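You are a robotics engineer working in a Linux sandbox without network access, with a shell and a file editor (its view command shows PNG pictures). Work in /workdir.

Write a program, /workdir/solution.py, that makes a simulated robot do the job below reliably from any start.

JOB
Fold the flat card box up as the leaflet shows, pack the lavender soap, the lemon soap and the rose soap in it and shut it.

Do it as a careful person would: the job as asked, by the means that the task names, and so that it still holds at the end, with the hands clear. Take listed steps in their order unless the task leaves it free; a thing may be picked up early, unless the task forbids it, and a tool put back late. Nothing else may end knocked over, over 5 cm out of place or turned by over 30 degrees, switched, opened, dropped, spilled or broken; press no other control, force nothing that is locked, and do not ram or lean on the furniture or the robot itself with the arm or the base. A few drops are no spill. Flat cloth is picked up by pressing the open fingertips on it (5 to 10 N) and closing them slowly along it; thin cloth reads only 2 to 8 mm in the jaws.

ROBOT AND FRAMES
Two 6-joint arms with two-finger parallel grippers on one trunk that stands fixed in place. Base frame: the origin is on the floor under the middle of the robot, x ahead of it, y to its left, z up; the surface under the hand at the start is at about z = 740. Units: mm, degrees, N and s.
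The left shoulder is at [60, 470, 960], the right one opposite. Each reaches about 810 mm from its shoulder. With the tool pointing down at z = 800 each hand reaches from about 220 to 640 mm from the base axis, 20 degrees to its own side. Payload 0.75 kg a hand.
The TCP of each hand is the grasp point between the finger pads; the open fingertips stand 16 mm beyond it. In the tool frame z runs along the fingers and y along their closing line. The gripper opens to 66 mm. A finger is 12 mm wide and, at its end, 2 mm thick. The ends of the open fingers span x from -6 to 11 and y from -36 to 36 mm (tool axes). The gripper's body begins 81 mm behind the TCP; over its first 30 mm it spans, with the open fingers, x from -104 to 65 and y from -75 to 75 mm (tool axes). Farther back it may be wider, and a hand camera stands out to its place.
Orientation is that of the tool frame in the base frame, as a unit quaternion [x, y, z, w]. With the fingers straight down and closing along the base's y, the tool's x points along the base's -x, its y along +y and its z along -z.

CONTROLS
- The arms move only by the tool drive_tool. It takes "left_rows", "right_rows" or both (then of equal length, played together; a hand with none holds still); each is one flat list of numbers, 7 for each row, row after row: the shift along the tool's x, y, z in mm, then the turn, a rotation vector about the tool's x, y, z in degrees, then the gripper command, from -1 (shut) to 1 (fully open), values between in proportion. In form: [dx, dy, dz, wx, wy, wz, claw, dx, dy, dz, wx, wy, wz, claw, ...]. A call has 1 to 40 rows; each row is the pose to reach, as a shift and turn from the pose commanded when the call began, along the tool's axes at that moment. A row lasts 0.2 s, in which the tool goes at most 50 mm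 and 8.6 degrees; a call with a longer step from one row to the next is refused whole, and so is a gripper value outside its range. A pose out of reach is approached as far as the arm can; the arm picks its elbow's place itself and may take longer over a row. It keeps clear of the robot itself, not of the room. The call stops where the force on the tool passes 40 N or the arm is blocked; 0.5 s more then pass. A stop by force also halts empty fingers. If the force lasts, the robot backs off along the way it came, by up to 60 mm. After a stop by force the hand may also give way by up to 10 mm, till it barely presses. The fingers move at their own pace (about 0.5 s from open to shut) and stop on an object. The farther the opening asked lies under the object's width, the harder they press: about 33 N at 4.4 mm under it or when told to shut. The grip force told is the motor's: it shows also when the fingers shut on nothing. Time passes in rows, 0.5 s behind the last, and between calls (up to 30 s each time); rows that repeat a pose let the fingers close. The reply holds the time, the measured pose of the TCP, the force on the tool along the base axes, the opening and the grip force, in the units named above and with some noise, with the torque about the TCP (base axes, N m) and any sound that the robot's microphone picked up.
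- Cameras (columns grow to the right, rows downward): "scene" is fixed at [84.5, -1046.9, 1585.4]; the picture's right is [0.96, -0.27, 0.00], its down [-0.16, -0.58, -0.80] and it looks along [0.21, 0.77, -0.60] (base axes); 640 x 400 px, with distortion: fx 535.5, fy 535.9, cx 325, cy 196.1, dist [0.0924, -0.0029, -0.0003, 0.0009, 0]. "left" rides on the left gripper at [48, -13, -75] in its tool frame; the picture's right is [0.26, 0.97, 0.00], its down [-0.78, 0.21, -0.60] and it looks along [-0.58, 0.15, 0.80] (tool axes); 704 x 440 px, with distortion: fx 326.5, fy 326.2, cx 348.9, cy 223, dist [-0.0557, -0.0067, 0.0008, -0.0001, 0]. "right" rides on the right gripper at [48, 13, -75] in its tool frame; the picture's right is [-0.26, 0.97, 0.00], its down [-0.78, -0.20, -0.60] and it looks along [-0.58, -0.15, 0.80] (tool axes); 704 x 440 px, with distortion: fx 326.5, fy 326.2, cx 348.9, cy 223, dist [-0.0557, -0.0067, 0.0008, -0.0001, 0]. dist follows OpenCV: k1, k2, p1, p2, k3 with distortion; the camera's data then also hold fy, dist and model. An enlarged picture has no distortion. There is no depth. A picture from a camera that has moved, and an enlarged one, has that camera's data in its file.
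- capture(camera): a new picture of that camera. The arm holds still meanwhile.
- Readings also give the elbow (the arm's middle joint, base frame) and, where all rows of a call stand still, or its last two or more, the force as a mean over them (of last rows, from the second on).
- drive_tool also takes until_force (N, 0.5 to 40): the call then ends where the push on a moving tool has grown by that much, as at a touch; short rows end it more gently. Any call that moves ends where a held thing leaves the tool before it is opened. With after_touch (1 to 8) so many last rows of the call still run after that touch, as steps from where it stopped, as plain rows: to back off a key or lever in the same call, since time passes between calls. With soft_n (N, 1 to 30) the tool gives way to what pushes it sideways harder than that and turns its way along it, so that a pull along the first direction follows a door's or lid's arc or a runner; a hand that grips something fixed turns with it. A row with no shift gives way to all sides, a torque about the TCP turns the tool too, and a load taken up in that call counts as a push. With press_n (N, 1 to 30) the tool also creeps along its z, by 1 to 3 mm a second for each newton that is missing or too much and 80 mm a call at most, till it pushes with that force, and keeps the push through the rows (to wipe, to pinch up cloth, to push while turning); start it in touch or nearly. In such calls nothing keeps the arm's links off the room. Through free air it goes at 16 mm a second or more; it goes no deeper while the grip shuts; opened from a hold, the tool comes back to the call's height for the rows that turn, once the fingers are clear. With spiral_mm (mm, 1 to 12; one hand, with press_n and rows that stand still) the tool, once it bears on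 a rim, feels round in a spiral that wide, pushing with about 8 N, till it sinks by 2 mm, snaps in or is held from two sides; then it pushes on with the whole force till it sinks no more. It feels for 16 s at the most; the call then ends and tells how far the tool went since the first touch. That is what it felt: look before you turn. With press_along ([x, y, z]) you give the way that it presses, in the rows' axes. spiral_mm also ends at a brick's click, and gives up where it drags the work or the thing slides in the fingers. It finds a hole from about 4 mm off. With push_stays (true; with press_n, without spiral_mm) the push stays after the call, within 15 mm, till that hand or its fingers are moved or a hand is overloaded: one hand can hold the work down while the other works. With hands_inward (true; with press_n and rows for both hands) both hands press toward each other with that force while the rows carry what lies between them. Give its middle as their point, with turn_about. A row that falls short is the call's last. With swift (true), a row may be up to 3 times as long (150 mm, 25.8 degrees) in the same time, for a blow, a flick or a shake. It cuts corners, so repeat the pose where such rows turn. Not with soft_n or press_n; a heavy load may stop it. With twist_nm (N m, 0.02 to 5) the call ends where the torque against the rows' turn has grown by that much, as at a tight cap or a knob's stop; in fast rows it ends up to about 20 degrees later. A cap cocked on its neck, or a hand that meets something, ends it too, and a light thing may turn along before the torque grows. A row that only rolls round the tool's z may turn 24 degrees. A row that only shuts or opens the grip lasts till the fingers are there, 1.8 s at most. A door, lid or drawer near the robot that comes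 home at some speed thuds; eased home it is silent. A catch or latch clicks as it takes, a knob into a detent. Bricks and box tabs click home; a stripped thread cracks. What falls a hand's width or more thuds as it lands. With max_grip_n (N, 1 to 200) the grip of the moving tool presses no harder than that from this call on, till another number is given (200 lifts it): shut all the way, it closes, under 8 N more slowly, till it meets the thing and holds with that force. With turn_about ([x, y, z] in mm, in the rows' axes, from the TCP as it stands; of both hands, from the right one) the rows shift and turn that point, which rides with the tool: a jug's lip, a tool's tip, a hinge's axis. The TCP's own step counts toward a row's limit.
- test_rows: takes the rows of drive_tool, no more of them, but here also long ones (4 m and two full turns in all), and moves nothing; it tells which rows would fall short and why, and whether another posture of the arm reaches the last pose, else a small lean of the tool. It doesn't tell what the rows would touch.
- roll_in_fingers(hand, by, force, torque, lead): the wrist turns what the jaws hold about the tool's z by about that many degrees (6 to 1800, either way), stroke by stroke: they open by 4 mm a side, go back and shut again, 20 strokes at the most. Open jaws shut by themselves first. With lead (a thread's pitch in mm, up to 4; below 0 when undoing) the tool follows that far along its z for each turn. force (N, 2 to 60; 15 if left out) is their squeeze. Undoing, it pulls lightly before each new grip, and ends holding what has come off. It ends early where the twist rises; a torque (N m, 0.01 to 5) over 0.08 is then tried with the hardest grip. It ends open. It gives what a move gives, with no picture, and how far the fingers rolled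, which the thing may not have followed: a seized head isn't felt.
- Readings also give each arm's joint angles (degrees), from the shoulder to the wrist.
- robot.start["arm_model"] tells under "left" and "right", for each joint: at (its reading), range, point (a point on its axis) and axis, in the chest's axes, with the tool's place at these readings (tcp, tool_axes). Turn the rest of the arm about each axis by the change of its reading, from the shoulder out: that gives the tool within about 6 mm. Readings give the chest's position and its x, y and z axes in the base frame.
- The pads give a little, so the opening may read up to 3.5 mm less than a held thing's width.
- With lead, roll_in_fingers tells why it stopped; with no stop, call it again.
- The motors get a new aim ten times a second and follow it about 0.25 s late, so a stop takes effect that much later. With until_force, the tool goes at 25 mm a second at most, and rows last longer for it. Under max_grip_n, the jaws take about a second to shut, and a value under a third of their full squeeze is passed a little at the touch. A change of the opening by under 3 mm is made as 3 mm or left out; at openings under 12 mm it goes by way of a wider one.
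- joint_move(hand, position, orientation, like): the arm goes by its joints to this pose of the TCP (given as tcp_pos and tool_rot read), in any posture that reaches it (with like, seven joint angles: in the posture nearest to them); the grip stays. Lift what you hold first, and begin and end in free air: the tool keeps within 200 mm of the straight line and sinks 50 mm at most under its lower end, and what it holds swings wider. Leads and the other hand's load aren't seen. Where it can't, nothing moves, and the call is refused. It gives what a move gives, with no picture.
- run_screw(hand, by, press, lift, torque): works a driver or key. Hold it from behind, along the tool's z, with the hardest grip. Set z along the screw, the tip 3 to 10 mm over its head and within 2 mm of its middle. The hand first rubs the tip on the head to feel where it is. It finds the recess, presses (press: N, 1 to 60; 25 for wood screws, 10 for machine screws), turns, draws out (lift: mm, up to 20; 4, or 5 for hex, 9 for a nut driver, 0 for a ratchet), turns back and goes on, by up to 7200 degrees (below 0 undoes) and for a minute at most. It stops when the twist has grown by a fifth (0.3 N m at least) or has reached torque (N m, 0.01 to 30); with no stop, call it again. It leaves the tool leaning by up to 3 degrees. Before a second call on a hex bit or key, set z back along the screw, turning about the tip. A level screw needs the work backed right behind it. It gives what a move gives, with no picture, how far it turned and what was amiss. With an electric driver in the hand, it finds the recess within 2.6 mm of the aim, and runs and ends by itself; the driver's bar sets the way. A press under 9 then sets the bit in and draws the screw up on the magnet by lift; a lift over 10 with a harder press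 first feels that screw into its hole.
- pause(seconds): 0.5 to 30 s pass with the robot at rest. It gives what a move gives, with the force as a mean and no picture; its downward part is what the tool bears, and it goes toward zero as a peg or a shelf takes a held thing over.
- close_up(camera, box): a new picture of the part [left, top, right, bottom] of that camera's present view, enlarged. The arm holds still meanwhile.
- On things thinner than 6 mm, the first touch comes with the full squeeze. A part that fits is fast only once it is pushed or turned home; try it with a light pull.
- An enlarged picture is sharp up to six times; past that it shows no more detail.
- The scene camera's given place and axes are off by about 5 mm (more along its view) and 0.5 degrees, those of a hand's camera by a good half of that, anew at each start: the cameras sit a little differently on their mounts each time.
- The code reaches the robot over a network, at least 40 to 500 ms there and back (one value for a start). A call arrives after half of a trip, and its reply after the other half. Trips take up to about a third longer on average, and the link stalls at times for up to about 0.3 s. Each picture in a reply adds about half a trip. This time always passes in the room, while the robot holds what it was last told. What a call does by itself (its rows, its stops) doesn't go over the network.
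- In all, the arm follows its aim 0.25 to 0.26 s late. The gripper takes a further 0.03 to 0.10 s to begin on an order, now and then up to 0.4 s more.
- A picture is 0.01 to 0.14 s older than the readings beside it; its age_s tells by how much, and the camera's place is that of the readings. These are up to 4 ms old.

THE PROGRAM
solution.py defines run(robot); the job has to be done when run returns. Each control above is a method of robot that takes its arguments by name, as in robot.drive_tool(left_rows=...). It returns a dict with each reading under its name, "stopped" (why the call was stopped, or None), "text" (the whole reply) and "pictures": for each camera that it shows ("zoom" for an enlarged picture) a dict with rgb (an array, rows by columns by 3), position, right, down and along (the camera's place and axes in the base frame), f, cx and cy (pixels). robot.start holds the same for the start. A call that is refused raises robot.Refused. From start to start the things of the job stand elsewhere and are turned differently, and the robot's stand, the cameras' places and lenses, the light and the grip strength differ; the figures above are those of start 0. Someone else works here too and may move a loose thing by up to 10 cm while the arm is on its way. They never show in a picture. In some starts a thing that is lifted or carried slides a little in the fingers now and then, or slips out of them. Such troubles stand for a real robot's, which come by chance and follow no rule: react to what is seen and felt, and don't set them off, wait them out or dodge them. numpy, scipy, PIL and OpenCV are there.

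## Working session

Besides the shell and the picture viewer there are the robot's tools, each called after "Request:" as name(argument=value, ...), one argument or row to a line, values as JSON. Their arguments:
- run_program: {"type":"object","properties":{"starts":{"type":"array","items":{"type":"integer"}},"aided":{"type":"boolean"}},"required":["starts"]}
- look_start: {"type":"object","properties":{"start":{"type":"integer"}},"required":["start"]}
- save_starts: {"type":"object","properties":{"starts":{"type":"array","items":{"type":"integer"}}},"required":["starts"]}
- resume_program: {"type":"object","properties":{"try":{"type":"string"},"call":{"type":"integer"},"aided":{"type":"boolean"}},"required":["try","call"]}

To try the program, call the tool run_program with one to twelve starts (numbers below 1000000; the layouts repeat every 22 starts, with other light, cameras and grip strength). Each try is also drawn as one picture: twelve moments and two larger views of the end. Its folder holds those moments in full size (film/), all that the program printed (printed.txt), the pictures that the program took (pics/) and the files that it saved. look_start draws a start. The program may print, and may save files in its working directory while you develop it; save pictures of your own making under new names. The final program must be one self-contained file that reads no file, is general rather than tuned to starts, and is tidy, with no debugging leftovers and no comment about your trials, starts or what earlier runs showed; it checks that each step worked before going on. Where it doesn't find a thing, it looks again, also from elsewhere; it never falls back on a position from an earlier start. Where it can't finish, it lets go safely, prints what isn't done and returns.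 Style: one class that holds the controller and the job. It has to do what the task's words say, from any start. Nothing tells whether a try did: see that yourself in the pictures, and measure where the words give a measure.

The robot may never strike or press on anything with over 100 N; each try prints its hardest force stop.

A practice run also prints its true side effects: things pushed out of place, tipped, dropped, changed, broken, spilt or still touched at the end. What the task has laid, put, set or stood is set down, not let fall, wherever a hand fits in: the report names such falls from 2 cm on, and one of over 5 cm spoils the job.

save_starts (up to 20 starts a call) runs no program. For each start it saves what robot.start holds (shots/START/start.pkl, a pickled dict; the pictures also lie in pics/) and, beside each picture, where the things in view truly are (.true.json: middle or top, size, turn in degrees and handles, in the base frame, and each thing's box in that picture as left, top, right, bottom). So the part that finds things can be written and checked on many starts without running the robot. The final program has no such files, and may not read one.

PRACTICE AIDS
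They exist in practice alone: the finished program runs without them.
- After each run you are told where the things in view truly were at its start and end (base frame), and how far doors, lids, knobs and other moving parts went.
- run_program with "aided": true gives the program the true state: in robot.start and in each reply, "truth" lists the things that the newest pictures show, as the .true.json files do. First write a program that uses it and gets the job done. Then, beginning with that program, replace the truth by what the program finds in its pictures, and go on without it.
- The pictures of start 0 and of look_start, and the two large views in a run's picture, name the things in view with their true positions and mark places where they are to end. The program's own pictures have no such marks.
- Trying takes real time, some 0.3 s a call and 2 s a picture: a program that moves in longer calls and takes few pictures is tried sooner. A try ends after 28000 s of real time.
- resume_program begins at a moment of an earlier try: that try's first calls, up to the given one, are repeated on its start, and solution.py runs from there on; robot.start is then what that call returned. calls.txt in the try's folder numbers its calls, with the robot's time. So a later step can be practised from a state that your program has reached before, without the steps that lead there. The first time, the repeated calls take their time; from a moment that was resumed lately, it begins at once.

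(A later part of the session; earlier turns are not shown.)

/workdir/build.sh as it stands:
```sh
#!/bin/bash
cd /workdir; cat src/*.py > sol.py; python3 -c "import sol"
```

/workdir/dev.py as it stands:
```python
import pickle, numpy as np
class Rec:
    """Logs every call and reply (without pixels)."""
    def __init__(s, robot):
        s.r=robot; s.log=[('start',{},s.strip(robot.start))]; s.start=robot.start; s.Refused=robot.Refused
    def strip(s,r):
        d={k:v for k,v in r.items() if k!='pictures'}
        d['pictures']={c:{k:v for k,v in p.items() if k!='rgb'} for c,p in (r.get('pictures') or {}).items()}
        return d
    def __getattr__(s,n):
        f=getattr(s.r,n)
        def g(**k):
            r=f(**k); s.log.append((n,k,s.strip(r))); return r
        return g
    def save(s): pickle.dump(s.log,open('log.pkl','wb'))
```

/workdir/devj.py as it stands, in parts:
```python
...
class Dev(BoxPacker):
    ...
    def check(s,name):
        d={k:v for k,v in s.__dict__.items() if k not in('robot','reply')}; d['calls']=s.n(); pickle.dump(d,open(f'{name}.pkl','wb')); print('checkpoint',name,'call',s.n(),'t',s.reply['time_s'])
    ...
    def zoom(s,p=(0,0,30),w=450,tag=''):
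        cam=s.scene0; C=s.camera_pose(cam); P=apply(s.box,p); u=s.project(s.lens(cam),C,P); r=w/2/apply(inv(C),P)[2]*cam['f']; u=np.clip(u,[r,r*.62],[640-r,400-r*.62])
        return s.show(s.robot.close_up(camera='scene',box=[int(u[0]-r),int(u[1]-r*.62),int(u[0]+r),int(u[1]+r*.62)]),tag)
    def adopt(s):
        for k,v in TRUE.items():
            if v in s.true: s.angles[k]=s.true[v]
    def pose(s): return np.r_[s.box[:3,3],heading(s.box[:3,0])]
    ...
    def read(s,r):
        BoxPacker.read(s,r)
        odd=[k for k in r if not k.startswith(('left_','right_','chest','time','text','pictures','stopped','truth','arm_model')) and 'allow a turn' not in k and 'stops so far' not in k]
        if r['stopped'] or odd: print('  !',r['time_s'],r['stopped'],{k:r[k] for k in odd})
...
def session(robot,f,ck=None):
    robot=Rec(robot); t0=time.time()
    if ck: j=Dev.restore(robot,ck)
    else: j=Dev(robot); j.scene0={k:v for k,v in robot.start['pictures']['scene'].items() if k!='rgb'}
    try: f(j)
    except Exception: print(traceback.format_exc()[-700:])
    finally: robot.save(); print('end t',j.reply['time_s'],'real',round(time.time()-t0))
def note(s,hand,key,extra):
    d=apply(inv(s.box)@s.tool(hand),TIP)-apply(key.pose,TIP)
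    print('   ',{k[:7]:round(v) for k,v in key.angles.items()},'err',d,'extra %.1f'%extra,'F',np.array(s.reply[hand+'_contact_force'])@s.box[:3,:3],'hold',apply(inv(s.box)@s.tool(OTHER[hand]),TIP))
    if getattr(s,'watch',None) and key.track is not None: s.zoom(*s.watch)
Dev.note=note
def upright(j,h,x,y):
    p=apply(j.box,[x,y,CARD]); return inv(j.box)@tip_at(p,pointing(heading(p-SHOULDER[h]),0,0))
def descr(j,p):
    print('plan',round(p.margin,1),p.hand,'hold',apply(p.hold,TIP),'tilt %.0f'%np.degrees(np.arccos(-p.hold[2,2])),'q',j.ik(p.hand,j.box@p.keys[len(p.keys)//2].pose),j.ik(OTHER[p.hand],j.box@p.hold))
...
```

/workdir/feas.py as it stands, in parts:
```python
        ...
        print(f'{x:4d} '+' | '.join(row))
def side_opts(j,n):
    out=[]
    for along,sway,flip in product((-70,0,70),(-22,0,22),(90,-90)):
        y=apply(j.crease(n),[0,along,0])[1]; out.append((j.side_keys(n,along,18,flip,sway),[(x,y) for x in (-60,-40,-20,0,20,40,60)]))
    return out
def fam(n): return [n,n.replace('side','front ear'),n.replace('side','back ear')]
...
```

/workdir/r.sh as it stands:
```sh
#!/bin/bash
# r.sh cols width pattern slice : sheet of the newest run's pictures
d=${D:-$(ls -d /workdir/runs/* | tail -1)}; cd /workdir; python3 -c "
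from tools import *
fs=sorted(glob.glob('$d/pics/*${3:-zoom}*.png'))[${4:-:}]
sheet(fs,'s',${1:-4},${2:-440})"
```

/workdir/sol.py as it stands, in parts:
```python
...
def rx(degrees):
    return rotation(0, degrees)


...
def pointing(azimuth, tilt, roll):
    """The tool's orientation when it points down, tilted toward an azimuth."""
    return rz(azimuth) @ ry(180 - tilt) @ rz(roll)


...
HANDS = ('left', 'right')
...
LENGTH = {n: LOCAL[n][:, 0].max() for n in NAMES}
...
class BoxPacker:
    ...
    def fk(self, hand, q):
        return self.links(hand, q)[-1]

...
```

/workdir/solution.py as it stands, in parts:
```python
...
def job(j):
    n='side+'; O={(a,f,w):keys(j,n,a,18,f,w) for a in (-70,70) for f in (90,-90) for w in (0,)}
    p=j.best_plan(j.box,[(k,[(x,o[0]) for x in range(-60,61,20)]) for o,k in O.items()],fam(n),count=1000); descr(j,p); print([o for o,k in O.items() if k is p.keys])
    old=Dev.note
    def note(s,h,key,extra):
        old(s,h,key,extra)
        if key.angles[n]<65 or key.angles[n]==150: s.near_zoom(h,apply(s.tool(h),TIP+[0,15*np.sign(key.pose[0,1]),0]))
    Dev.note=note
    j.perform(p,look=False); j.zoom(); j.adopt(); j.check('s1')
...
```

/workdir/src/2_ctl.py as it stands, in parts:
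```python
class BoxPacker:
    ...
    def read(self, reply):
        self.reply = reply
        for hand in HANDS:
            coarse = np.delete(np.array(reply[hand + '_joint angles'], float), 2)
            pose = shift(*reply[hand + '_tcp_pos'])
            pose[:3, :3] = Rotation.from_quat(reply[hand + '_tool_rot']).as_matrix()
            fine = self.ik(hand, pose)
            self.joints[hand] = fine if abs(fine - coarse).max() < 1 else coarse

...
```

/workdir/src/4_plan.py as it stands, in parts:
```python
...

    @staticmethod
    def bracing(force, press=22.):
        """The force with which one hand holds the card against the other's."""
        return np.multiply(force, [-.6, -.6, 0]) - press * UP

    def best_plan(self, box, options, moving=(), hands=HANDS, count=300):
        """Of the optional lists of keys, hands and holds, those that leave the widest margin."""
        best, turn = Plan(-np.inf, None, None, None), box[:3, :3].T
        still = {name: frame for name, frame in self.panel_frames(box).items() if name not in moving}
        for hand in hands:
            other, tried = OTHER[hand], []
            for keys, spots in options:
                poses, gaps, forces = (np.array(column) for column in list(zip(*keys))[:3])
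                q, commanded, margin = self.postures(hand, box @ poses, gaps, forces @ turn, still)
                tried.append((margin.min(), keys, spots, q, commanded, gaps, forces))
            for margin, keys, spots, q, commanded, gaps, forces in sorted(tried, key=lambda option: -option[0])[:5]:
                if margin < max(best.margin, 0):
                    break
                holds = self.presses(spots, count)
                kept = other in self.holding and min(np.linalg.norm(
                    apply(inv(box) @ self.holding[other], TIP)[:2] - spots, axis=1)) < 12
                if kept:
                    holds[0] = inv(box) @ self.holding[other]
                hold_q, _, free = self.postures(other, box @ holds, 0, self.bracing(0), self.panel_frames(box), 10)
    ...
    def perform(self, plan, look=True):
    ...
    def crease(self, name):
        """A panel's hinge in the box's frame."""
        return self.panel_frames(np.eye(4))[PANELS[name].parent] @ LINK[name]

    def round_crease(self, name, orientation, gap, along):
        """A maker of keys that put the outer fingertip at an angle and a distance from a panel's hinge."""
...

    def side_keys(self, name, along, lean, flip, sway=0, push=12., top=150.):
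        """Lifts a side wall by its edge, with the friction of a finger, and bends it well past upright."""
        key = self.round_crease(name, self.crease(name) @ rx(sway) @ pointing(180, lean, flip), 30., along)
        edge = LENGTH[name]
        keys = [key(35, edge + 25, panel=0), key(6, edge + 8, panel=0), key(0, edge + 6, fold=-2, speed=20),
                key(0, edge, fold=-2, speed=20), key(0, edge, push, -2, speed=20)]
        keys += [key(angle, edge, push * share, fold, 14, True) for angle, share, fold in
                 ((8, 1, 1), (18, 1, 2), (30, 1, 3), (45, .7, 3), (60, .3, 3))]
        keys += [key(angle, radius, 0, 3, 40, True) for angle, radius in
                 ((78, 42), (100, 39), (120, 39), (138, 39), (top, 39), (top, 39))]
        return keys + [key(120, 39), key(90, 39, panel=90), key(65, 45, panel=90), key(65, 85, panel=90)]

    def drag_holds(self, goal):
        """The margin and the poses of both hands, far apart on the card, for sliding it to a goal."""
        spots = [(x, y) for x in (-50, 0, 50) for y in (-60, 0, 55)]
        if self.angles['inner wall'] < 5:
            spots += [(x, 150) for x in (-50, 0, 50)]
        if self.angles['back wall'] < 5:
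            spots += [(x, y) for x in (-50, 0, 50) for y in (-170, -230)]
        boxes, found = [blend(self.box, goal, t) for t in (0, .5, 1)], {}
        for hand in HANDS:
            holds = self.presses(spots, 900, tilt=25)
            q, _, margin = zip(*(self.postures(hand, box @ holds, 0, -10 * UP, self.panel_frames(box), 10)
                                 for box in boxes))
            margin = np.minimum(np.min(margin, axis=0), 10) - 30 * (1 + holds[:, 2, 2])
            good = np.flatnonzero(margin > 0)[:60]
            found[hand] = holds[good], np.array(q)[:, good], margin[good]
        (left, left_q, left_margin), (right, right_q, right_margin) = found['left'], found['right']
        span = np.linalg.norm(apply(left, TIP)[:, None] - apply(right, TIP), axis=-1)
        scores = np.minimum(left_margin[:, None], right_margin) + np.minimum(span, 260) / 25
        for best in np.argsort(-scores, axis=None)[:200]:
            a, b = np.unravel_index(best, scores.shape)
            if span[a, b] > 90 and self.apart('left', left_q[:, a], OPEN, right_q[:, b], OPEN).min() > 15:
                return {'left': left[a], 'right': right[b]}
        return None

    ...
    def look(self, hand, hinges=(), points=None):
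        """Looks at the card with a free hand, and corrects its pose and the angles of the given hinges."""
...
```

Request:
resume_program(
  try="027_start4",
  call=45,
  aided=true,
)

```text
start 4: the program ran to its end; ended at 124 s after 0 calls; force stops 0; side effects: none; picture: runs/030_start4/film.png
truly, at the start (base frame, mm): flat card box middle [330.0, 0.0, 741.0], turned -180.0 degrees; lavender soap middle [239.0, 316.0, 761.0], turned -78.0 degrees; flat card box inside top [330.0, -2.0, 743.0], turned -180.0 degrees; lemon soap middle [318.0, 330.0, 761.0], turned -83.0 degrees; rose soap middle [397.0, 343.0, 761.0], turned -77.0 degrees; flat card box right side middle [214.0, 0.0, 741.0], turned to 0.0 degrees (shut 90.0, open 0.0); flat card box front wall middle [330.0, 120.0, 741.0], turned to -0.0 degrees (shut 90.0, open 0.0); flat card box right front ear middle [214.0, 122.0, 741.0], turned to -0.0 degrees (shut 90.0, open 0.0); flat card box back wall middle [330.0, -121.0, 741.0], turned to -0.0 degrees (shut 90.0, open 0.0); flat card box wall top middle [330.0, 148.0, 741.0], turned to -0.0 degrees (shut 90.0, open 0.0); flat card box right back ear middle [215.0, -121.0, 741.0], turned to 0.0 degrees (shut 90.0, open 0.0); flat card box left side middle [446.0, 0.0, 741.0], turned to 0.0 degrees (shut 90.0, open 0.0); flat card box inner wall middle [330.0, 175.0, 741.0], turned to 0.0 degrees (shut 90.0, open 0.0); flat card box left front ear middle [446.0, 122.0, 741.0], turned to -0.0 degrees (shut 90.0, open 0.0); flat card box left back ear middle [445.0, -121.0, 741.0], turned to 0.0 degrees (shut 90.0, open 0.0); flat card box lid middle [330.0, -237.0, 741.0], turned to 0.0 degrees (shut 90.0, open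 0.0)
truly, at the end (base frame, mm): flat card box middle [330.0, 0.0, 741.0], turned -180.0 degrees; lavender soap middle [239.0, 316.0, 761.0], turned -78.0 degrees; flat card box inside top [330.0, -2.0, 743.0], turned -180.0 degrees; lemon soap middle [318.0, 330.0, 761.0], turned -83.0 degrees; rose soap middle [397.0, 343.0, 761.0], turned -77.0 degrees; flat card box lid flap middle [330.0, -348.0, 741.0], turned to -0.0 degrees (shut 90.0, open 0.0); soap board middle [318.0, 330.0, 745.0], turned -81.0 degrees; flat card box lid middle [330.0, -237.0, 741.0], turned to -0.0 degrees (shut 90.0, open 0.0); flat card box left lid wing middle [436.0, -240.0, 741.0], turned to 0.0 degrees (shut 90.0, open 0.0); flat card box right lid wing middle [224.0, -240.0, 741.0], turned to -0.0 degrees (shut 90.0, open 0.0); flat card box inner wall middle [330.0, 175.0, 742.0], turned to -0.0 degrees (shut 90.0, open 0.0); flat card box wall top middle [330.0, 148.0, 742.0], turned to -0.0 degrees (shut 90.0, open 0.0); flat card box back wall middle [330.0, -121.0, 741.0], turned to 0.0 degrees (shut 90.0, open 0.0)
truly, parts that move: flat card box right side turns from 90 (shut) to 0 (open) degrees: 0 at the start, 0 to 0 on the way, 0 at the end; flat card box front wall turns from 90 (shut) to 0 (open) degrees: -0 at the start, -0 to -0 on the way, -0 at the end; flat card box right front ear turns from 90 (shut) to 0 (open) degrees: -0 at the start, -0 to -0 on the way, -0 at the end; flat card box back wall turns from 90 (shut) to 0 (open) degrees: -0 at the start, -0 to -0 on the way, 0 at the end; flat card box wall top turns from 90 (shut) to 0 (open) degrees: -0 at the start, -0 to -0 on the way, -0 at the end; flat card box right back ear turns from 90 (shut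) to 0 (open) degrees: 0 at the start, 0 to 0 on the way, 0 at the end; flat card box left side turns from 90 (shut) to 0 (open) degrees: 0 at the start, 0 to 0 on the way, 0 at the end; flat card box inner wall turns from 90 (shut) to 0 (open) degrees: 0 at the start, 0 to 0 on the way, -0 at the end
tems() if k is p.keys])
                                                                                                            ~~~~~^^^^^
  File "/workdir/devj.py", line 49, in descr
    print('plan',round(p.margin,1),p.hand,'hold',apply(p.hold,TIP),'tilt %.0f'%np.degrees(np.arccos(-p.hold[2,2])),'q',j.ik(p.hand,j.box@p.keys[len(p.keys)//2].pose),j.ik(OTHER[p.hand],j.box@p.hold))
                                                 ~~~~~^^^^^^^^^^^^
  File "/workdir/sol.py", line 49, in apply
    return np.asarray(points, float) @ np.swapaxes(pose[..., :3, :3], -1, -2) + (
                                                   ~~~~^^^^^^^^^^^^^
TypeError: 'NoneType' object is not subscriptable

end t 123.7 real 0
```

```bash
cd /workdir; ./r.sh 4 440
```

```text
Traceback (most recent call last):
  File "<string>", line 4, in <module>
    sheet(fs,'s',4,440)
    ~~~~~^^^^^^^^^^^^^^
  File "/workdir/tools.py", line 26, in sheet
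    cv2.imwrite(f'/workdir/v/{name}.png',np.vstack([np.hstack(ims[i:i+cols]) for i in range(0,len(ims),cols)]))
                                         ~~~~~~~~~^^^^^^^^^^^^^^^^^^^^^^^^^^^^^^^^^^^^^^^^^^^^^^^^^^^^^^^^^^^^
ValueError: need at least one array to concatenate
```

View /workdir/v/s.png

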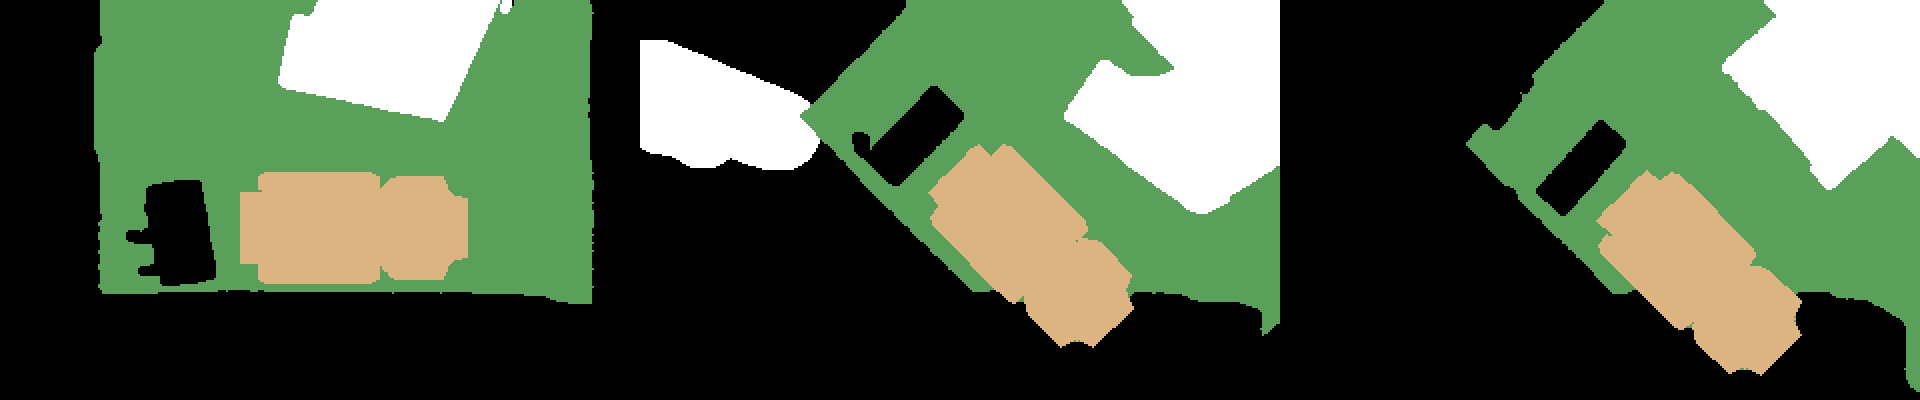

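```bash
cd /workdir; cat > dry.py <<'E'
"""Runs solution.py against a kinematic stand-in, to catch errors before a real try."""
import sys,runpy,os; sys.path.insert(0,'/workdir')
import devj; from devj import *
class Fake:
    Refused=Exception
    def __init__(s): s.start={'time_s':0}; s.t=0; s.j=None
    def reply(s):
        r={'time_s':round(s.t,1),'stopped':None,'pictures':{}}
        for h in HANDS:
            q=s.j.aim[h]; M=s.j.fk(h,q); r[h+'_joint angles']=list(np.insert(q,2,0)); r[h+'_tcp_pos']=M[:3,3]; r[h+'_tool_rot']=Rotation.from_matrix(M[:3,:3]).as_quat(); r[h+'_contact_force']=[0,0,0]; r[h+'_opening']=max(s.j.gap[h],2.5); r[h+'_grip_force']=0
        r['text']=''; return r
    def drive_tool(s,**k): s.t+=.6+.2*max(len(k.get(h+'_rows',[])) for h in HANDS)/7; return s.reply()
    def pause(s,seconds): s.t+=seconds; return s.reply()
    def close_up(s,**k): return {}
    def capture(s,**k): return {}
f=Fake(); old=Dev.restore.__func__
def restore(c,robot,ck):
    f.j=old(c,robot,ck); f.j.dry=True; return f.j
Dev.restore=classmethod(restore); Dev.look=lambda s,*a,**k:(None,0); Dev.check=lambda s,n:None; Dev.note=lambda *a:None; Dev.near_zoom=lambda *a,**k:None
os.chdir('/tmp'); runpy.run_path('/workdir/solution.py')['run'](f)
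E
sed -i "s/027_start4/027_start1/; s/for a in (-70,70)/for a in (-40,0,40,70)/" solution.py; python3 dry.py
```

```text
plan 12.1 right hold [-60. -40.   3.] tilt 34 q [ 27.   29.7 102.9  21.   55.  -31.3] [ 60.   62.6  51.2  38.2  59.9 -92.8]
[(-40, 90, 0)]
end t 36.2 real 0
```

Request:
resume_program(
  try="027_start1",
  call=43,
  aided=true,
)

```text
start 1: the program ran to its end; ended at 186 s after 40 calls; force stops 0; side effects: soap box is still touched; picture: runs/031_start1/film.png
truly, at the start (base frame, mm): flat card box middle [339.0, -127.0, 741.0], turned 135.0 degrees; lavender soap middle [496.0, 158.0, 761.0], turned -131.0 degrees; flat card box inside top [338.0, -129.0, 743.0], turned 135.0 degrees; lemon soap middle [553.0, 102.0, 761.0], turned -136.0 degrees; rose soap middle [610.0, 46.0, 761.0], turned -130.0 degrees; flat card box left side middle [421.0, -209.0, 741.0], turned to 0.0 degrees (shut 90.0, open 0.0); flat card box left back ear middle [336.0, -294.0, 741.0], turned to 0.0 degrees (shut 90.0, open 0.0); flat card box left front ear middle [507.0, -123.0, 741.0], turned to -0.0 degrees (shut 90.0, open 0.0); flat card box back wall middle [254.0, -213.0, 741.0], turned to -0.0 degrees (shut 90.0, open 0.0); flat card box right front ear middle [344.0, 41.0, 741.0], turned to -0.0 degrees (shut 90.0, open 0.0); flat card box front wall middle [425.0, -42.0, 741.0], turned to -0.0 degrees (shut 90.0, open 0.0); card box leaflet middle [556.0, -477.0, 873.0], turned -126.0 degrees; flat card box left lid wing middle [245.0, -372.0, 741.0], turned to 0.0 degrees (shut 90.0, open 0.0); flat card box wall top middle [444.0, -23.0, 741.0], turned to -0.0 degrees (shut 90.0, open 0.0); flat card box inner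 wall middle [463.0, -4.0, 741.0], turned to 0.0 degrees (shut 90.0, open 0.0); flat card box right side middle [257.0, -46.0, 741.0], turned to 0.0 degrees (shut 90.0, open 0.0)
truly, at the end (base frame, mm): flat card box middle [339.0, -129.0, 741.0], turned 135.0 degrees; lavender soap middle [496.0, 158.0, 761.0], turned -131.0 degrees; flat card box inside top [338.0, -130.0, 743.0], turned 135.0 degrees; lemon soap middle [553.0, 102.0, 761.0], turned -136.0 degrees; rose soap middle [610.0, 46.0, 761.0], turned -130.0 degrees; flat card box right side middle [258.0, -47.0, 742.0], turned to 0.1 degrees (shut 90.0, open 0.0); flat card box left side middle [421.0, -211.0, 743.0], turned to 3.4 degrees (shut 90.0, open 0.0); flat card box back wall middle [253.0, -214.0, 741.0], turned to 0.1 degrees (shut 90.0, open 0.0); flat card box left back ear middle [335.0, -296.0, 743.0], turned to 0.0 degrees (shut 90.0, open 0.0); flat card box front wall middle [425.0, -44.0, 742.0], turned to 0.0 degrees (shut 90.0, open 0.0); flat card box right front ear middle [345.0, 39.0, 742.0], turned to 0.0 degrees (shut 90.0, open 0.0); flat card box left front ear middle [507.0, -125.0, 743.0], turned to -0.0 degrees (shut 90.0, open 0.0); flat card box wall top middle [445.0, -25.0, 742.0], turned to -0.0 degrees (shut 90.0, open 0.0); flat card box lid middle [171.0, -295.0, 742.0], turned to -0.1 degrees (shut 90.0, open 0.0); flat card box inner wall middle [464.0, -6.0, 742.0], turned to -0.0 degrees (shut 90.0, open 0.0); flat card box left lid wing middle [243.0, -373.0, 742.0], turned to -0.0 degrees (shut 90.0, open 0.0)
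truly, parts that move: flat card box left side turns from 90 (shut) to 0 (open) degrees: 0 at the start, 0 to 13.4 on the way, 3.4 at the end; flat card box left back ear turns from 90 (shut) to 0 (open) degrees: 0 at the start, 0 to 0 on the way, 0 at the end; flat card box left front ear turns from 90 (shut) to 0 (open) degrees: -0 at the start, -0 to -0 on the way, -0 at the end; flat card box back wall turns from 90 (shut) to 0 (open) degrees: -0 at the start, -0 to 0.1 on the way, 0.1 at the end; flat card box right front ear turns from 90 (shut) to 0 (open) degrees: -0 at the start, -0 to -0 on the way, 0 at the end; flat card box front wall turns from 90 (shut) to 0 (open) degrees: -0 at the start, -0 to -0 on the way, 0 at the end; flat card box left lid wing turns from 90 (shut) to 0 (open) degrees: 0 at the start, 0 to 0 on the way, -0 at the end; flat card box wall top turns from 90 (shut) to 0 (open) degrees: -0 at the start, -0 to -0 on the way, -0 at the end
tra 0.0 F [ 3.6  4.2 10.1] hold [-57.6 -43.3   5.5]
  truth  [339.0, -128.0, 741.0] 135.0 0 {}
    {'side+': 0} err [-0.1  0.8  0.8] extra 0.0 F [ 6.2  8.1 -1.9] hold [-57.5 -43.4   5.5]
  truth  [339.0, -128.0, 741.0] 135.0 0 {}
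    {'side+': 0} err [-1.8  0.7  1.1] extra 0.0 F [10.7  7.2  1.3] hold [-57.8 -43.3   5.6]
  truth  [339.0, -128.0, 741.0] 135.0 0 {}
    {'side+': 0} err [-2.3  0.7  1.1] extra 0.0 F [17.7  7.3  0.6] hold [-57.8 -43.3   5.6]
  truth  [339.0, -128.0, 741.0] 135.0 0 {}
    {'side+': 0} err [-2.7  0.5  1.5] extra 0.0 F [16.2  1.2 -4.8] hold [-57.8 -43.3   5.6]
  truth  [339.0, -128.0, 741.0] 135.0 0 {}
    {'side+': 4} err [-2.9  0.2  1.9] extra -2.0 F [16.9  3.  -5.4] hold [-57.8 -43.3   5.7]
  truth  [339.0, -128.0, 741.0] 135.0 0 {'ls': 5}
    {'side+': 9} err [-2.6  0.2 -0. ] extra -2.3 F [17.6  5.9 -6.6] hold [-57.9 -43.4   5.7]
  truth  [339.0, -128.0, 741.0] 135.0 0 {'ls': 7}
    {'side+': 16} err [-2.6 -1.  -1. ] extra -2.1 F [17.8  6.5 -6.5] hold [-57.8 -43.6   5.7]
  truth  [339.0, -128.0, 741.0] 135.0 0 {'ls': 13}
    {'side+': 25} err [-34.   -2.7  -1.2] extra -3.5 F [ 0.7  6.9 -2.4] hold [-57.7 -43.8   5.6]
  truth  [339.0, -129.0, 741.0] 135.0 0 {'ls': 3}
    {'side+': 36} err [-38.   -5.5  -6.9] extra -3.5 F [ 2.8  8.2 -5.1] hold [-57.4 -43.6   5.9]
  truth  [339.0, -129.0, 741.0] 135.0 0 {'ls': 3}
    {'side+': 48} err [-26.6  -5.1  -6.3] extra -3.5 F [ 1.9  7.7 -4.4] hold [-57.2 -43.7   5.9]
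  truth  [339.0, -129.0, 741.0] 135.0 0 {'ls': 3}
    {'side+': 62} err [-13.3  -2.6  -2.8] extra -3.5 F [ 1.   7.4 -5.9] hold [-57.1 -43.8   5.9]
  truth  [339.0, -129.0, 741.0] 135.0 0 {'ls': 3}
    {'side+': 78} err [-0.6  0.9  1.3] extra -3.5 F [ 3.   9.5 -4.2] hold [-57.1 -43.8   5.9]
    {'side+': 100} err [-0.5  1.   0.7] extra -3.5 F [ 2.8  8.6 -4.5] hold [-57.1 -43.8   5.9]
    {'side+': 120} err [-0.9  0.3 -1.3] extra -3.5 F [0.2 0.1 2.8] hold [-57.1 -43.8   5.9]
    {'side+': 138} err [-0.   0.5  0.1] extra -3.5 F [0.9 1.5 1.8] hold [-57.1 -43.8   5.9]
    {'side+': 150} err [0.7 0.5 0.1] extra -3.2 F [0.9 1.9 2.5] hold [-57.1 -43.8   5.9]
  truth  [339.0, -129.0, 741.0] 135.0 0 {'ls': 3}
    {'side+': 150} err [-0.1  0.5 -0.5] extra -3.5 F [0.8 1.4 2.7] hold [-57.1 -43.8   5.8]
  truth  [339.0, -129.0, 741.0] 135.0 0 {'ls': 3}
    {'side+': 90} err [1.  0.7 1.3] extra -3.5 F [-0.4  0.4 -5.2] hold [-57.1 -43.8   5.8]
  truth  [339.0, -129.0, 741.0] 135.0 0 {'ls': 3}
checkpoint s1 call 83 t 185.4
end t 185.4 real 155
```

```bash
cd /workdir; ./r.sh 4 440; head -c 1500 runs/031*/printed.txt
```

```text
plan 12.1 right hold [-60. -40.   3.] tilt 34 q [ 27.   29.7 102.9  21.   55.  -31.3] [ 60.   62.6  51.2  38.2  59.9 -92.8]
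[(-40, 90, 0)]
    {'side+': 0} err [1.  0.7 0.6] extra 0.0 F [1.1 1.5 3.3] hold [-57.6 -43.4   5.6]
  truth  [339.0, -128.0, 741.0] 135.0 0 {}
    {'side+': 0} err [2.3 0.3 0.8] extra 0.0 F [ 3.6  4.2 10.1] hold [-57.6 -43.3   5.5]
  truth  [339.0, -128.0, 741.0] 135.0 0 {}
    {'side+': 0} err [-0.1  0.8  0.8] extra 0.0 F [ 6.2  8.1 -1.9] hold [-57.5 -43.4   5.5]
  truth  [339.0, -128.0, 741.0] 135.0 0 {}
    {'side+': 0} err [-1.8  0.7  1.1] extra 0.0 F [10.7  7.2  1.3] hold [-57.8 -43.3   5.6]
  truth  [339.0, -128.0, 741.0] 135.0 0 {}
    {'side+': 0} err [-2.3  0.7  1.1] extra 0.0 F [17.7  7.3  0.6] hold [-57.8 -43.3   5.6]
  truth  [339.0, -128.0, 741.0] 135.0 0 {}
    {'side+': 0} err [-2.7  0.5  1.5] extra 0.0 F [16.2  1.2 -4.8] hold [-57.8 -43.3   5.6]
  truth  [339.0, -128.0, 741.0] 135.0 0 {}
    {'side+': 4} err [-2.9  0.2  1.9] extra -2.0 F [16.9  3.  -5.4] hold [-57.8 -43.3   5.7]
  truth  [339.0, -128.0, 741.0] 135.0 0 {'ls': 5}
    {'side+': 9} err [-2.6  0.2 -0. ] extra -2.3 F [17.6  5.9 -6.6] hold [-57.9 -43.4   5.7]
  truth  [339.0, -128.0, 741.0] 135.0 0 {'ls': 7}
    {'side+': 16} err [-2.6 -1.  -1. ] extra -2.1 F [17.8  6.5 -6.5] hold [-57.8 -43.6   5.7]
  truth  [339.0, -128.0, 741.0] 135.0 0 {'ls': 13}
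    {'side+': 25} err [-34.   -2.7  -1.2] extra -3.5 F [ 0.7  6.9 -2.4] hold [-57.7 -43.8   5.6]
  truth  [339.0, -129.0, 741.0] 
```

View /workdir/v/s.png

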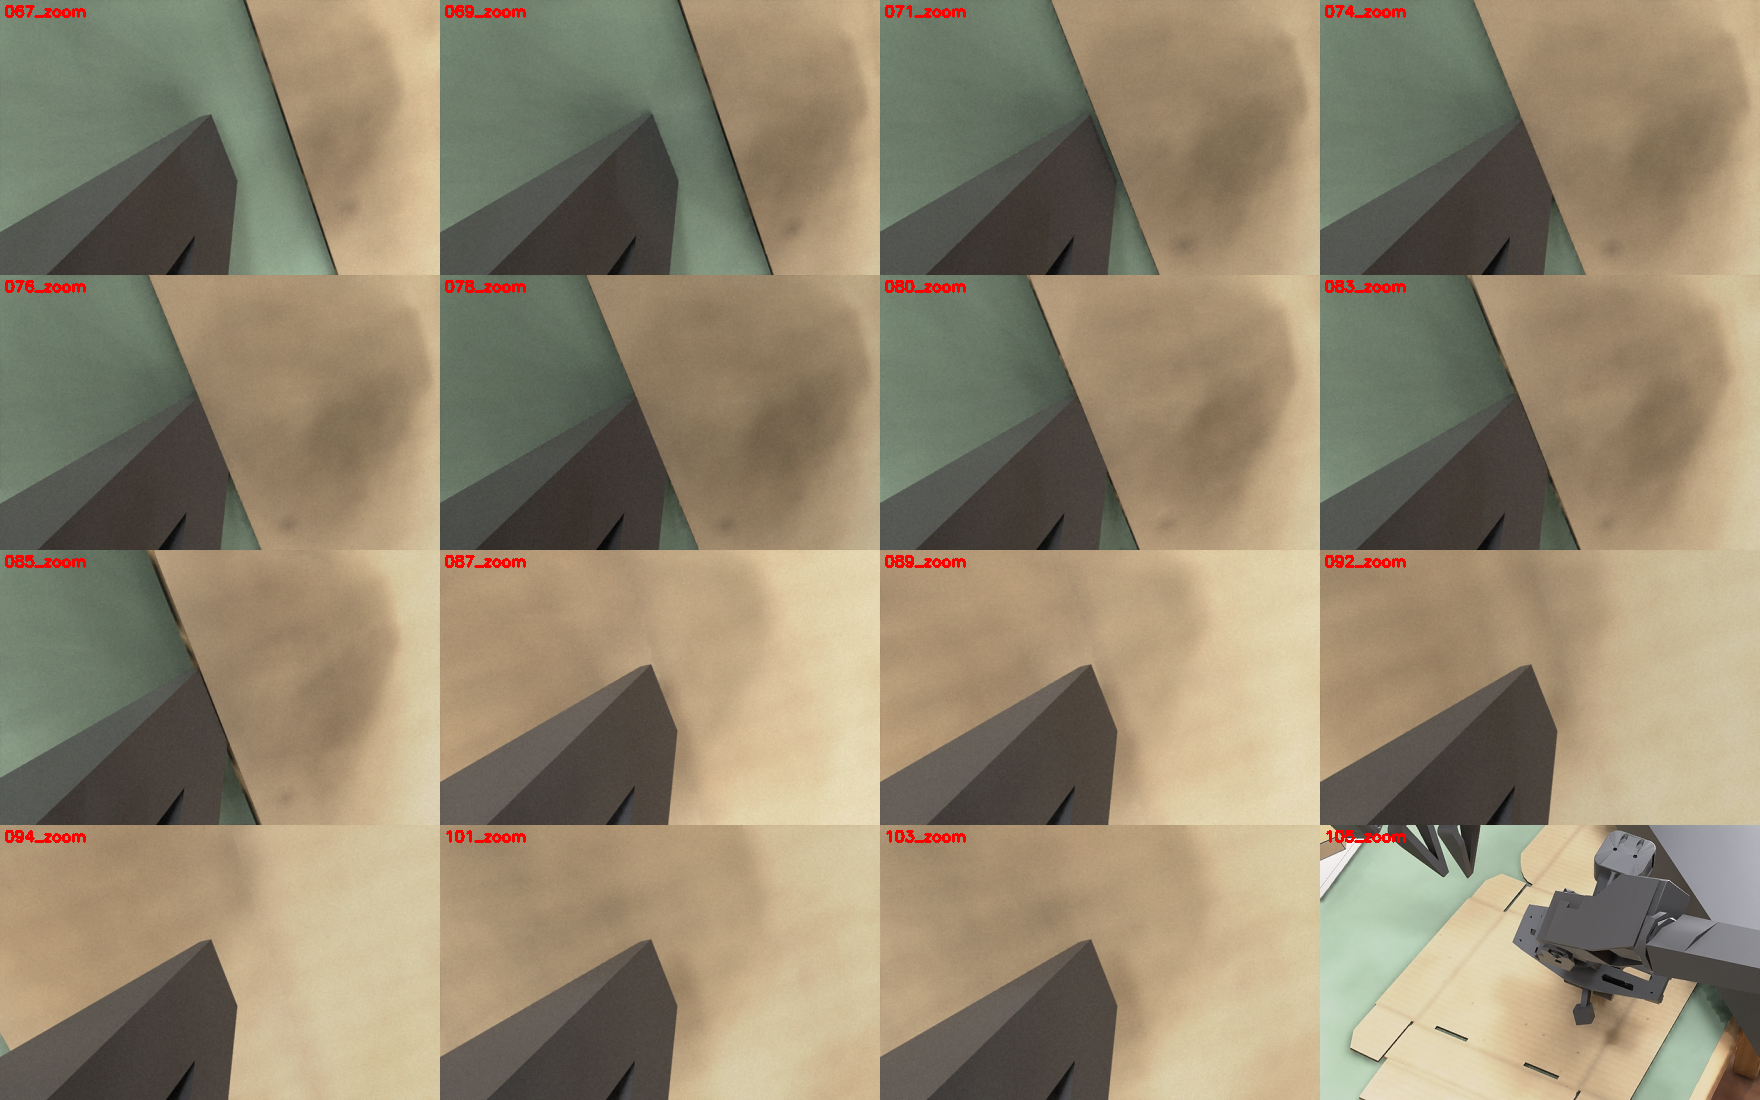

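```bash
cd /workdir; python3 - <<'E'
s=open('src/4_plan.py').read()
a=s.index("    def side_keys(self"); b=s.index("    def drag_holds(self")
s=s[:a]+'''    @staticmethod
    def prise(key, edge, push):
        """Keys that lift a flat panel's edge a little by friction, then get under it and raise it."""
        def set_against(speed):
            return [key(0, edge + 5, 0, -3, speed), key(0, edge, push / 4, -4, speed),
                    key(0, edge, push, -6, speed), key(0, edge, push, -1, speed)]

        def rise(height):
            return np.degrees(height / edge)

        return [key(rise(30), edge + 20, panel=0), key(rise(5), edge + 7, panel=0), *set_against(15),
                key(rise(12), edge, push, push / 5, 15), key(rise(12), edge + 5, 0, 0, 15), *set_against(20),
                *(key(angle, edge, push * share, push / 5, 20, True) for angle, share in ((14, 1), (32, .8), (55, .4)))]

    def side_keys(self, name, along, lean, flip, sway=0, push=13., top=150.):
        """Raises a side wall and bends it well past upright."""
        key = self.round_crease(name, self.crease(name) @ rx(sway) @ pointing(180, lean, flip), 30., along)
        keys = self.prise(key, LENGTH[name], push)
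        keys += [key(angle, radius, 0, 3, 50, True) for angle, radius in
                 ((78, 42), (100, 39), (120, 39), (138, 39), (top, 39), (top, 39))]
        return keys + [key(120, 39), key(90, 39, panel=90), key(65, 45, panel=90), key(65, 85, panel=90)]

'''+s[b:]
open('src/4_plan.py','w').write(s)
s=open('devj.py').read()
s=s.replace("if getattr(s,'watch',None) and key.track is not None: s.zoom(*s.watch)","if getattr(s,'watch',None) and key.angles and int(list(key.angles.values())[0]) in s.watch[2]: s.zoom(*s.watch[:2])")
open('devj.py','w').write(s)
E
./build.sh
cat > solution.py <<'E'
import sys; sys.path.insert(0,'/workdir')
from feas import *
def job(j):
    n='side+'; p=j.best_plan(j.box,side_opts(j,n),fam(n),count=1000); descr(j,p); j.watch=((100,0,30),350,(0,32,100,150))
    j.perform(p,look=False); j.zoom(); j.adopt(); j.check('s1'); j.look(p.hand,[n]); print(j.pose(),j.angles[n])
def run(robot): session(robot,job,'027_start4/cal')
E
python3 dry.py
```

```text
plan 9.1 left hold [-40.  70.   3.] tilt 33 q [ 35.5  58.7  54.3  29.5  72.4 -68.6] [ 61.8  45.6  86.6  40.4  23.1 -92.1]
[327.8  -3.1 740.7  -0.1] 0.0
end t 33.0 real 0
```

Request:
resume_program(
  try="027_start4",
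  call=45,
  aided=true,
)

```text
start 4: the program ran to its end; ended at 164 s after 24 calls; force stops 0; side effects: soap box is still touched; picture: runs/032_start4/film.png
truly, at the start (base frame, mm): flat card box middle [330.0, 0.0, 741.0], turned -180.0 degrees; lavender soap middle [239.0, 316.0, 761.0], turned -78.0 degrees; flat card box inside top [330.0, -2.0, 743.0], turned -180.0 degrees; lemon soap middle [318.0, 330.0, 761.0], turned -83.0 degrees; rose soap middle [397.0, 343.0, 761.0], turned -77.0 degrees; flat card box right side middle [214.0, 0.0, 741.0], turned to 0.0 degrees (shut 90.0, open 0.0); flat card box front wall middle [330.0, 120.0, 741.0], turned to -0.0 degrees (shut 90.0, open 0.0); flat card box right front ear middle [214.0, 122.0, 741.0], turned to -0.0 degrees (shut 90.0, open 0.0); flat card box back wall middle [330.0, -121.0, 741.0], turned to -0.0 degrees (shut 90.0, open 0.0); flat card box wall top middle [330.0, 148.0, 741.0], turned to -0.0 degrees (shut 90.0, open 0.0); flat card box right back ear middle [215.0, -121.0, 741.0], turned to 0.0 degrees (shut 90.0, open 0.0); flat card box left side middle [446.0, 0.0, 741.0], turned to 0.0 degrees (shut 90.0, open 0.0); flat card box inner wall middle [330.0, 175.0, 741.0], turned to 0.0 degrees (shut 90.0, open 0.0); flat card box left front ear middle [446.0, 122.0, 741.0], turned to -0.0 degrees (shut 90.0, open 0.0); flat card box left back ear middle [445.0, -121.0, 741.0], turned to 0.0 degrees (shut 90.0, open 0.0); flat card box lid middle [330.0, -237.0, 741.0], turned to 0.0 degrees (shut 90.0, open 0.0)
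truly, at the end (base frame, mm): flat card box middle [330.0, 0.0, 741.0], turned 180.0 degrees; lavender soap middle [239.0, 316.0, 761.0], turned -78.0 degrees; lemon soap middle [318.0, 330.0, 761.0], turned -83.0 degrees; rose soap middle [397.0, 343.0, 761.0], turned -77.0 degrees; flat card box front wall middle [330.0, 121.0, 741.0], turned to 0.0 degrees (shut 90.0, open 0.0); flat card box right front ear middle [215.0, 123.0, 742.0], turned to 0.0 degrees (shut 90.0, open 0.0); flat card box wall top middle [330.0, 148.0, 742.0], turned to -0.0 degrees (shut 90.0, open 0.0); flat card box right side middle [214.0, 0.0, 741.0], turned to 0.0 degrees (shut 90.0, open 0.0); flat card box inner wall middle [330.0, 175.0, 742.0], turned to -0.0 degrees (shut 90.0, open 0.0); flat card box left front ear middle [446.0, 122.0, 742.0], turned to 0.4 degrees (shut 90.0, open 0.0); flat card box left side middle [445.0, -1.0, 741.0], turned to 0.0 degrees (shut 90.0, open 0.0); flat card box back wall middle [329.0, -121.0, 741.0], turned to 0.0 degrees (shut 90.0, open 0.0); flat card box right back ear middle [214.0, -120.0, 742.0], turned to 0.0 degrees (shut 90.0, open 0.0); flat card box left back ear middle [445.0, -121.0, 742.0], turned to 0.2 degrees (shut 90.0, open 0.0); soap board middle [318.0, 330.0, 745.0], turned -81.0 degrees; flat card box lid middle [329.0, -237.0, 742.0], turned to -0.0 degrees (shut 90.0, open 0.0)
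truly, parts that move: flat card box right side turns from 90 (shut) to 0 (open) degrees: 0 at the start, 0 to 0 on the way, 0 at the end; flat card box front wall turns from 90 (shut) to 0 (open) degrees: -0 at the start, -0 to -0 on the way, 0 at the end; flat card box right front ear turns from 90 (shut) to 0 (open) degrees: -0 at the start, -0 to -0 on the way, 0 at the end; flat card box back wall turns from 90 (shut) to 0 (open) degrees: -0 at the start, -0 to -0 on the way, 0 at the end; flat card box wall top turns from 90 (shut) to 0 (open) degrees: -0 at the start, -0 to -0 on the way, -0 at the end; flat card box right back ear turns from 90 (shut) to 0 (open) degrees: 0 at the start, 0 to 0 on the way, 0 at the end; flat card box left side turns from 90 (shut) to 0 (open) degrees: 0 at the start, 0 to 0 on the way, 0 at the end; flat card box inner wall turns from 90 (shut) to 0 (open) degrees: 0 at the start, 0 to 0 on the way, -0 at the end
plan 9.1 left hold [-40.  70.   3.] tilt 33 q [ 35.5  58.7  54.3  29.5  72.4 -68.6] [ 61.8  45.6  86.6  40.4  23.1 -92.1]
    {'side+': 0} err [-0.4 -0.9  0.3] extra 0.0 F [ 0.2 -0.3  3.3] hold [-40.7  74.1   6.2]
  truth  [330.0, 0.0, 741.0] 180.0 0 {}
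    {'side+': 14} err [0.5 0.3 0.6] extra 0.0 F [-6.3  4.8  1.4] hold [-40.7  74.2   6.2]
    {'side+': 14} err [-39.8 -20.   -4.6] extra -2.7 F [ 12.6 -10.   -4.4] hold [-40.5  74.    6.2]
    {'side+': 32} err [-34.8 -11.3 -14. ] extra -3.5 F [ 14.  -10.4  -5.4] hold [-40.5  74.    6.2]
  truth  [330.0, 0.0, 741.0] 180.0 0 {}
    {'side+': 55} err [-12.8  -3.5 -10.1] extra -3.5 F [ 12.2 -10.2  -5.3] hold [-40.6  74.1   6.2]
    {'side+': 78} err [-0.4  0.  -0.4] extra -3.5 F [12.3 -9.9 -4.5] hold [-40.6  74.2   6.2]
    {'side+': 100} err [ 2.5  2.3 -0.4] extra -2.9 F [11.  -9.2 -4. ] hold [-40.6  74.2   6.2]
  truth  [330.0, 0.0, 741.0] 180.0 0 {}
    {'side+': 120} err [ 1.4  1.6 -0.3] extra -2.6 F [10.4 -8.1 -4.1] hold [-40.6  74.2   6.2]
    {'side+': 138} err [0.1 0.9 0. ] extra -2.6 F [10.1 -8.9 -4.9] hold [-40.6  74.2   6.2]
    {'side+': 150} err [2.3 1.  2.6] extra -1.3 F [ 4.5 -3.1 -0.1] hold [-40.6  74.2   6.2]
  truth  [330.0, 0.0, 741.0] 180.0 0 {}
    {'side+': 150} err [ 0.  -0.2  1.9] extra -0.7 F [ 2.2 -0.6  1.8] hold [-40.6  74.1   6.2]
  truth  [330.0, 0.0, 741.0] 180.0 0 {}
    {'side+': 90} err [0.7 1.6 1.3] extra -0.7 F [-10.4   7.3   0.2] hold [-40.6  74.1   6.2]
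  truth  [330.0, 0.0, 741.0] 180.0 0 {}
checkpoint s1 call 67 t 159.1
[328.6  -2.8 740.7  -0.3] -0.5514179772447813
end t 163.3 real 112
```

```bash
cd /workdir; sed -i "s/product((-70,0,70),(-22,0,22),(90,-90))/product((-78,-40,0,40,78),sways,(90,-90))/; s/def side_opts(j,n):/def side_opts(j,n,sways=(0,)):/" feas.py; sed -i "s/027_start4/027_start1/" solution.py; python3 dry.py
```

```text
plan 12.1 right hold [-60. -40.   3.] tilt 31 q [ 25.3  33.4 102.   21.4  52.8 -34. ] [ 63.   54.8  66.   33.6  42.6 134. ]
[ 336.5 -127.2  742.5  -45. ] 0.0
end t 31.6 real 0
```

Request:
resume_program(
  try="027_start1",
  call=43,
  aided=true,
)

```text
start 1: the program ran to its end; ended at 176 s after 24 calls; force stops 0; side effects: soap box is still touched; picture: runs/033_start1/film.png
truly, at the start (base frame, mm): flat card box middle [339.0, -127.0, 741.0], turned 135.0 degrees; lavender soap middle [496.0, 158.0, 761.0], turned -131.0 degrees; flat card box inside top [338.0, -129.0, 743.0], turned 135.0 degrees; lemon soap middle [553.0, 102.0, 761.0], turned -136.0 degrees; rose soap middle [610.0, 46.0, 761.0], turned -130.0 degrees; flat card box left side middle [421.0, -209.0, 741.0], turned to 0.0 degrees (shut 90.0, open 0.0); flat card box left back ear middle [336.0, -294.0, 741.0], turned to 0.0 degrees (shut 90.0, open 0.0); flat card box left front ear middle [507.0, -123.0, 741.0], turned to -0.0 degrees (shut 90.0, open 0.0); flat card box back wall middle [254.0, -213.0, 741.0], turned to -0.0 degrees (shut 90.0, open 0.0); flat card box right front ear middle [344.0, 41.0, 741.0], turned to -0.0 degrees (shut 90.0, open 0.0); flat card box front wall middle [425.0, -42.0, 741.0], turned to -0.0 degrees (shut 90.0, open 0.0);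 card box leaflet middle [556.0, -477.0, 873.0], turned -126.0 degrees; flat card box left lid wing middle [245.0, -372.0, 741.0], turned to 0.0 degrees (shut 90.0, open 0.0); flat card box wall top middle [444.0, -23.0, 741.0], turned to -0.0 degrees (shut 90.0, open 0.0); flat card box inner wall middle [463.0, -4.0, 741.0], turned to 0.0 degrees (shut 90.0, open 0.0); flat card box right side middle [257.0, -46.0, 741.0], turned to 0.0 degrees (shut 90.0, open 0.0)
truly, at the end (base frame, mm): flat card box middle [339.0, -128.0, 741.0], turned 135.0 degrees; lavender soap middle [496.0, 158.0, 761.0], turned -131.0 degrees; flat card box inside top [338.0, -130.0, 743.0], turned 135.0 degrees; lemon soap middle [553.0, 102.0, 761.0], turned -136.0 degrees; rose soap middle [610.0, 46.0, 761.0], turned -130.0 degrees; flat card box right side middle [258.0, -46.0, 742.0], turned to 0.1 degrees (shut 90.0, open 0.0); flat card box right back ear middle [172.0, -131.0, 742.0], turned to 0.1 degrees (shut 90.0, open 0.0); flat card box back wall middle [253.0, -213.0, 741.0], turned to 0.1 degrees (shut 90.0, open 0.0); flat card box right front ear middle [345.0, 40.0, 742.0], turned to 0.0 degrees (shut 90.0, open 0.0); flat card box front wall middle [425.0, -43.0, 742.0], turned to 0.0 degrees (shut 90.0, open 0.0); flat card box left side middle [421.0, -211.0, 742.0], turned to 0.0 degrees (shut 90.0, open 0.0); flat card box wall top middle [444.0, -24.0, 742.0], turned to -0.0 degrees (shut 90.0, open 0.0); flat card box left back ear middle [335.0, -295.0, 742.0], turned to 0.1 degrees (shut 90.0, open 0.0); flat card box right lid wing middle [95.0, -222.0, 742.0], turned to 0.0 degrees (shut 90.0, open 0.0); flat card box lid middle [171.0, -295.0, 742.0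], turned to -0.1 degrees (shut 90.0, open 0.0); flat card box left lid wing middle [243.0, -372.0, 742.0], turned to -0.0 degrees (shut 90.0, open 0.0)
truly, parts that move: flat card box left side turns from 90 (shut) to 0 (open) degrees: 0 at the start, 0 to 13.4 on the way, 0 at the end; flat card box left back ear turns from 90 (shut) to 0 (open) degrees: 0 at the start, 0 to 0.1 on the way, 0.1 at the end; flat card box left front ear turns from 90 (shut) to 0 (open) degrees: -0 at the start, -0 to -0 on the way, -0 at the end; flat card box back wall turns from 90 (shut) to 0 (open) degrees: -0 at the start, -0 to 0.1 on the way, 0.1 at the end; flat card box right front ear turns from 90 (shut) to 0 (open) degrees: -0 at the start, -0 to -0 on the way, 0 at the end; flat card box front wall turns from 90 (shut) to 0 (open) degrees: -0 at the start, -0 to -0 on the way, 0 at the end; flat card box left lid wing turns from 90 (shut) to 0 (open) degrees: 0 at the start, 0 to 0 on the way, -0 at the end; flat card box wall top turns from 90 (shut) to 0 (open) degrees: -0 at the start, -0 to -0 on the way, -0 at the end
plan 12.1 right hold [-60. -40.   3.] tilt 31 q [ 25.3  33.4 102.   21.4  52.8 -34. ] [ 63.   54.8  66.   33.6  42.6 134. ]
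    {'side+': 0} err [0.4 0.5 0.5] extra 0.0 F [0.9 0.6 2.5] hold [-59.  -43.9   4.2]
  truth  [339.0, -128.0, 741.0] 135.0 0 {}
    {'side+': 14} err [0.3 1.1 2. ] extra 0.0 F [-1.3 -3.  -2.5] hold [-59.  -44.1   4.2]
    {'side+': 14} err [-2.6  0.2  0.4] extra -0.9 F [14.5  8.4 -8.6] hold [-59.1 -44.    4.3]
    {'side+': 32} err [-29.2  -2.7  -3.3] extra -3.5 F [ 1.2  8.1 -4.9] hold [-58.8 -44.2   4.1]
  truth  [339.0, -128.0, 741.0] 135.0 0 {}
    {'side+': 55} err [-9.5 -2.8 -2.7] extra -3.5 F [ 1.5  8.3 -4.5] hold [-58.7 -44.3   4.2]
    {'side+': 78} err [1.6 0.8 0.9] extra -3.1 F [ 3.   8.1 -4.8] hold [-58.7 -44.3   4.2]
    {'side+': 100} err [1.  1.6 1.9] extra -2.7 F [ 3.   9.  -3.9] hold [-58.7 -44.3   4.2]
  truth  [339.0, -128.0, 741.0] 135.0 0 {}
    {'side+': 120} err [-0.6  1.  -0.4] extra -2.9 F [1.2 2.2 2.8] hold [-58.7 -44.3   4.2]
    {'side+': 138} err [0.5 0.6 0.5] extra -2.6 F [0.7 1.6 2.5] hold [-58.8 -44.3   4.2]
    {'side+': 150} err [ 0.7 -0.1 -0.3] extra -2.5 F [0.6 1.9 2.6] hold [-58.8 -44.3   4.2]
  truth  [339.0, -128.0, 741.0] 135.0 0 {}
    {'side+': 150} err [ 0.6 -0.4 -0.6] extra -2.6 F [0.8 1.6 2.1] hold [-58.8 -44.3   4.2]
  truth  [339.0, -128.0, 741.0] 135.0 0 {}
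    {'side+': 90} err [0.3 0.7 0.3] extra -2.6 F [-1.   1.  -5.5] hold [-58.8 -44.3   4.2]
  truth  [339.0, -128.0, 741.0] 135.0 0 {}
checkpoint s1 call 65 t 170.0
[ 336.3 -126.5  742.5  -45.3] 0.5216699567761036
end t 175.1 real 130
```

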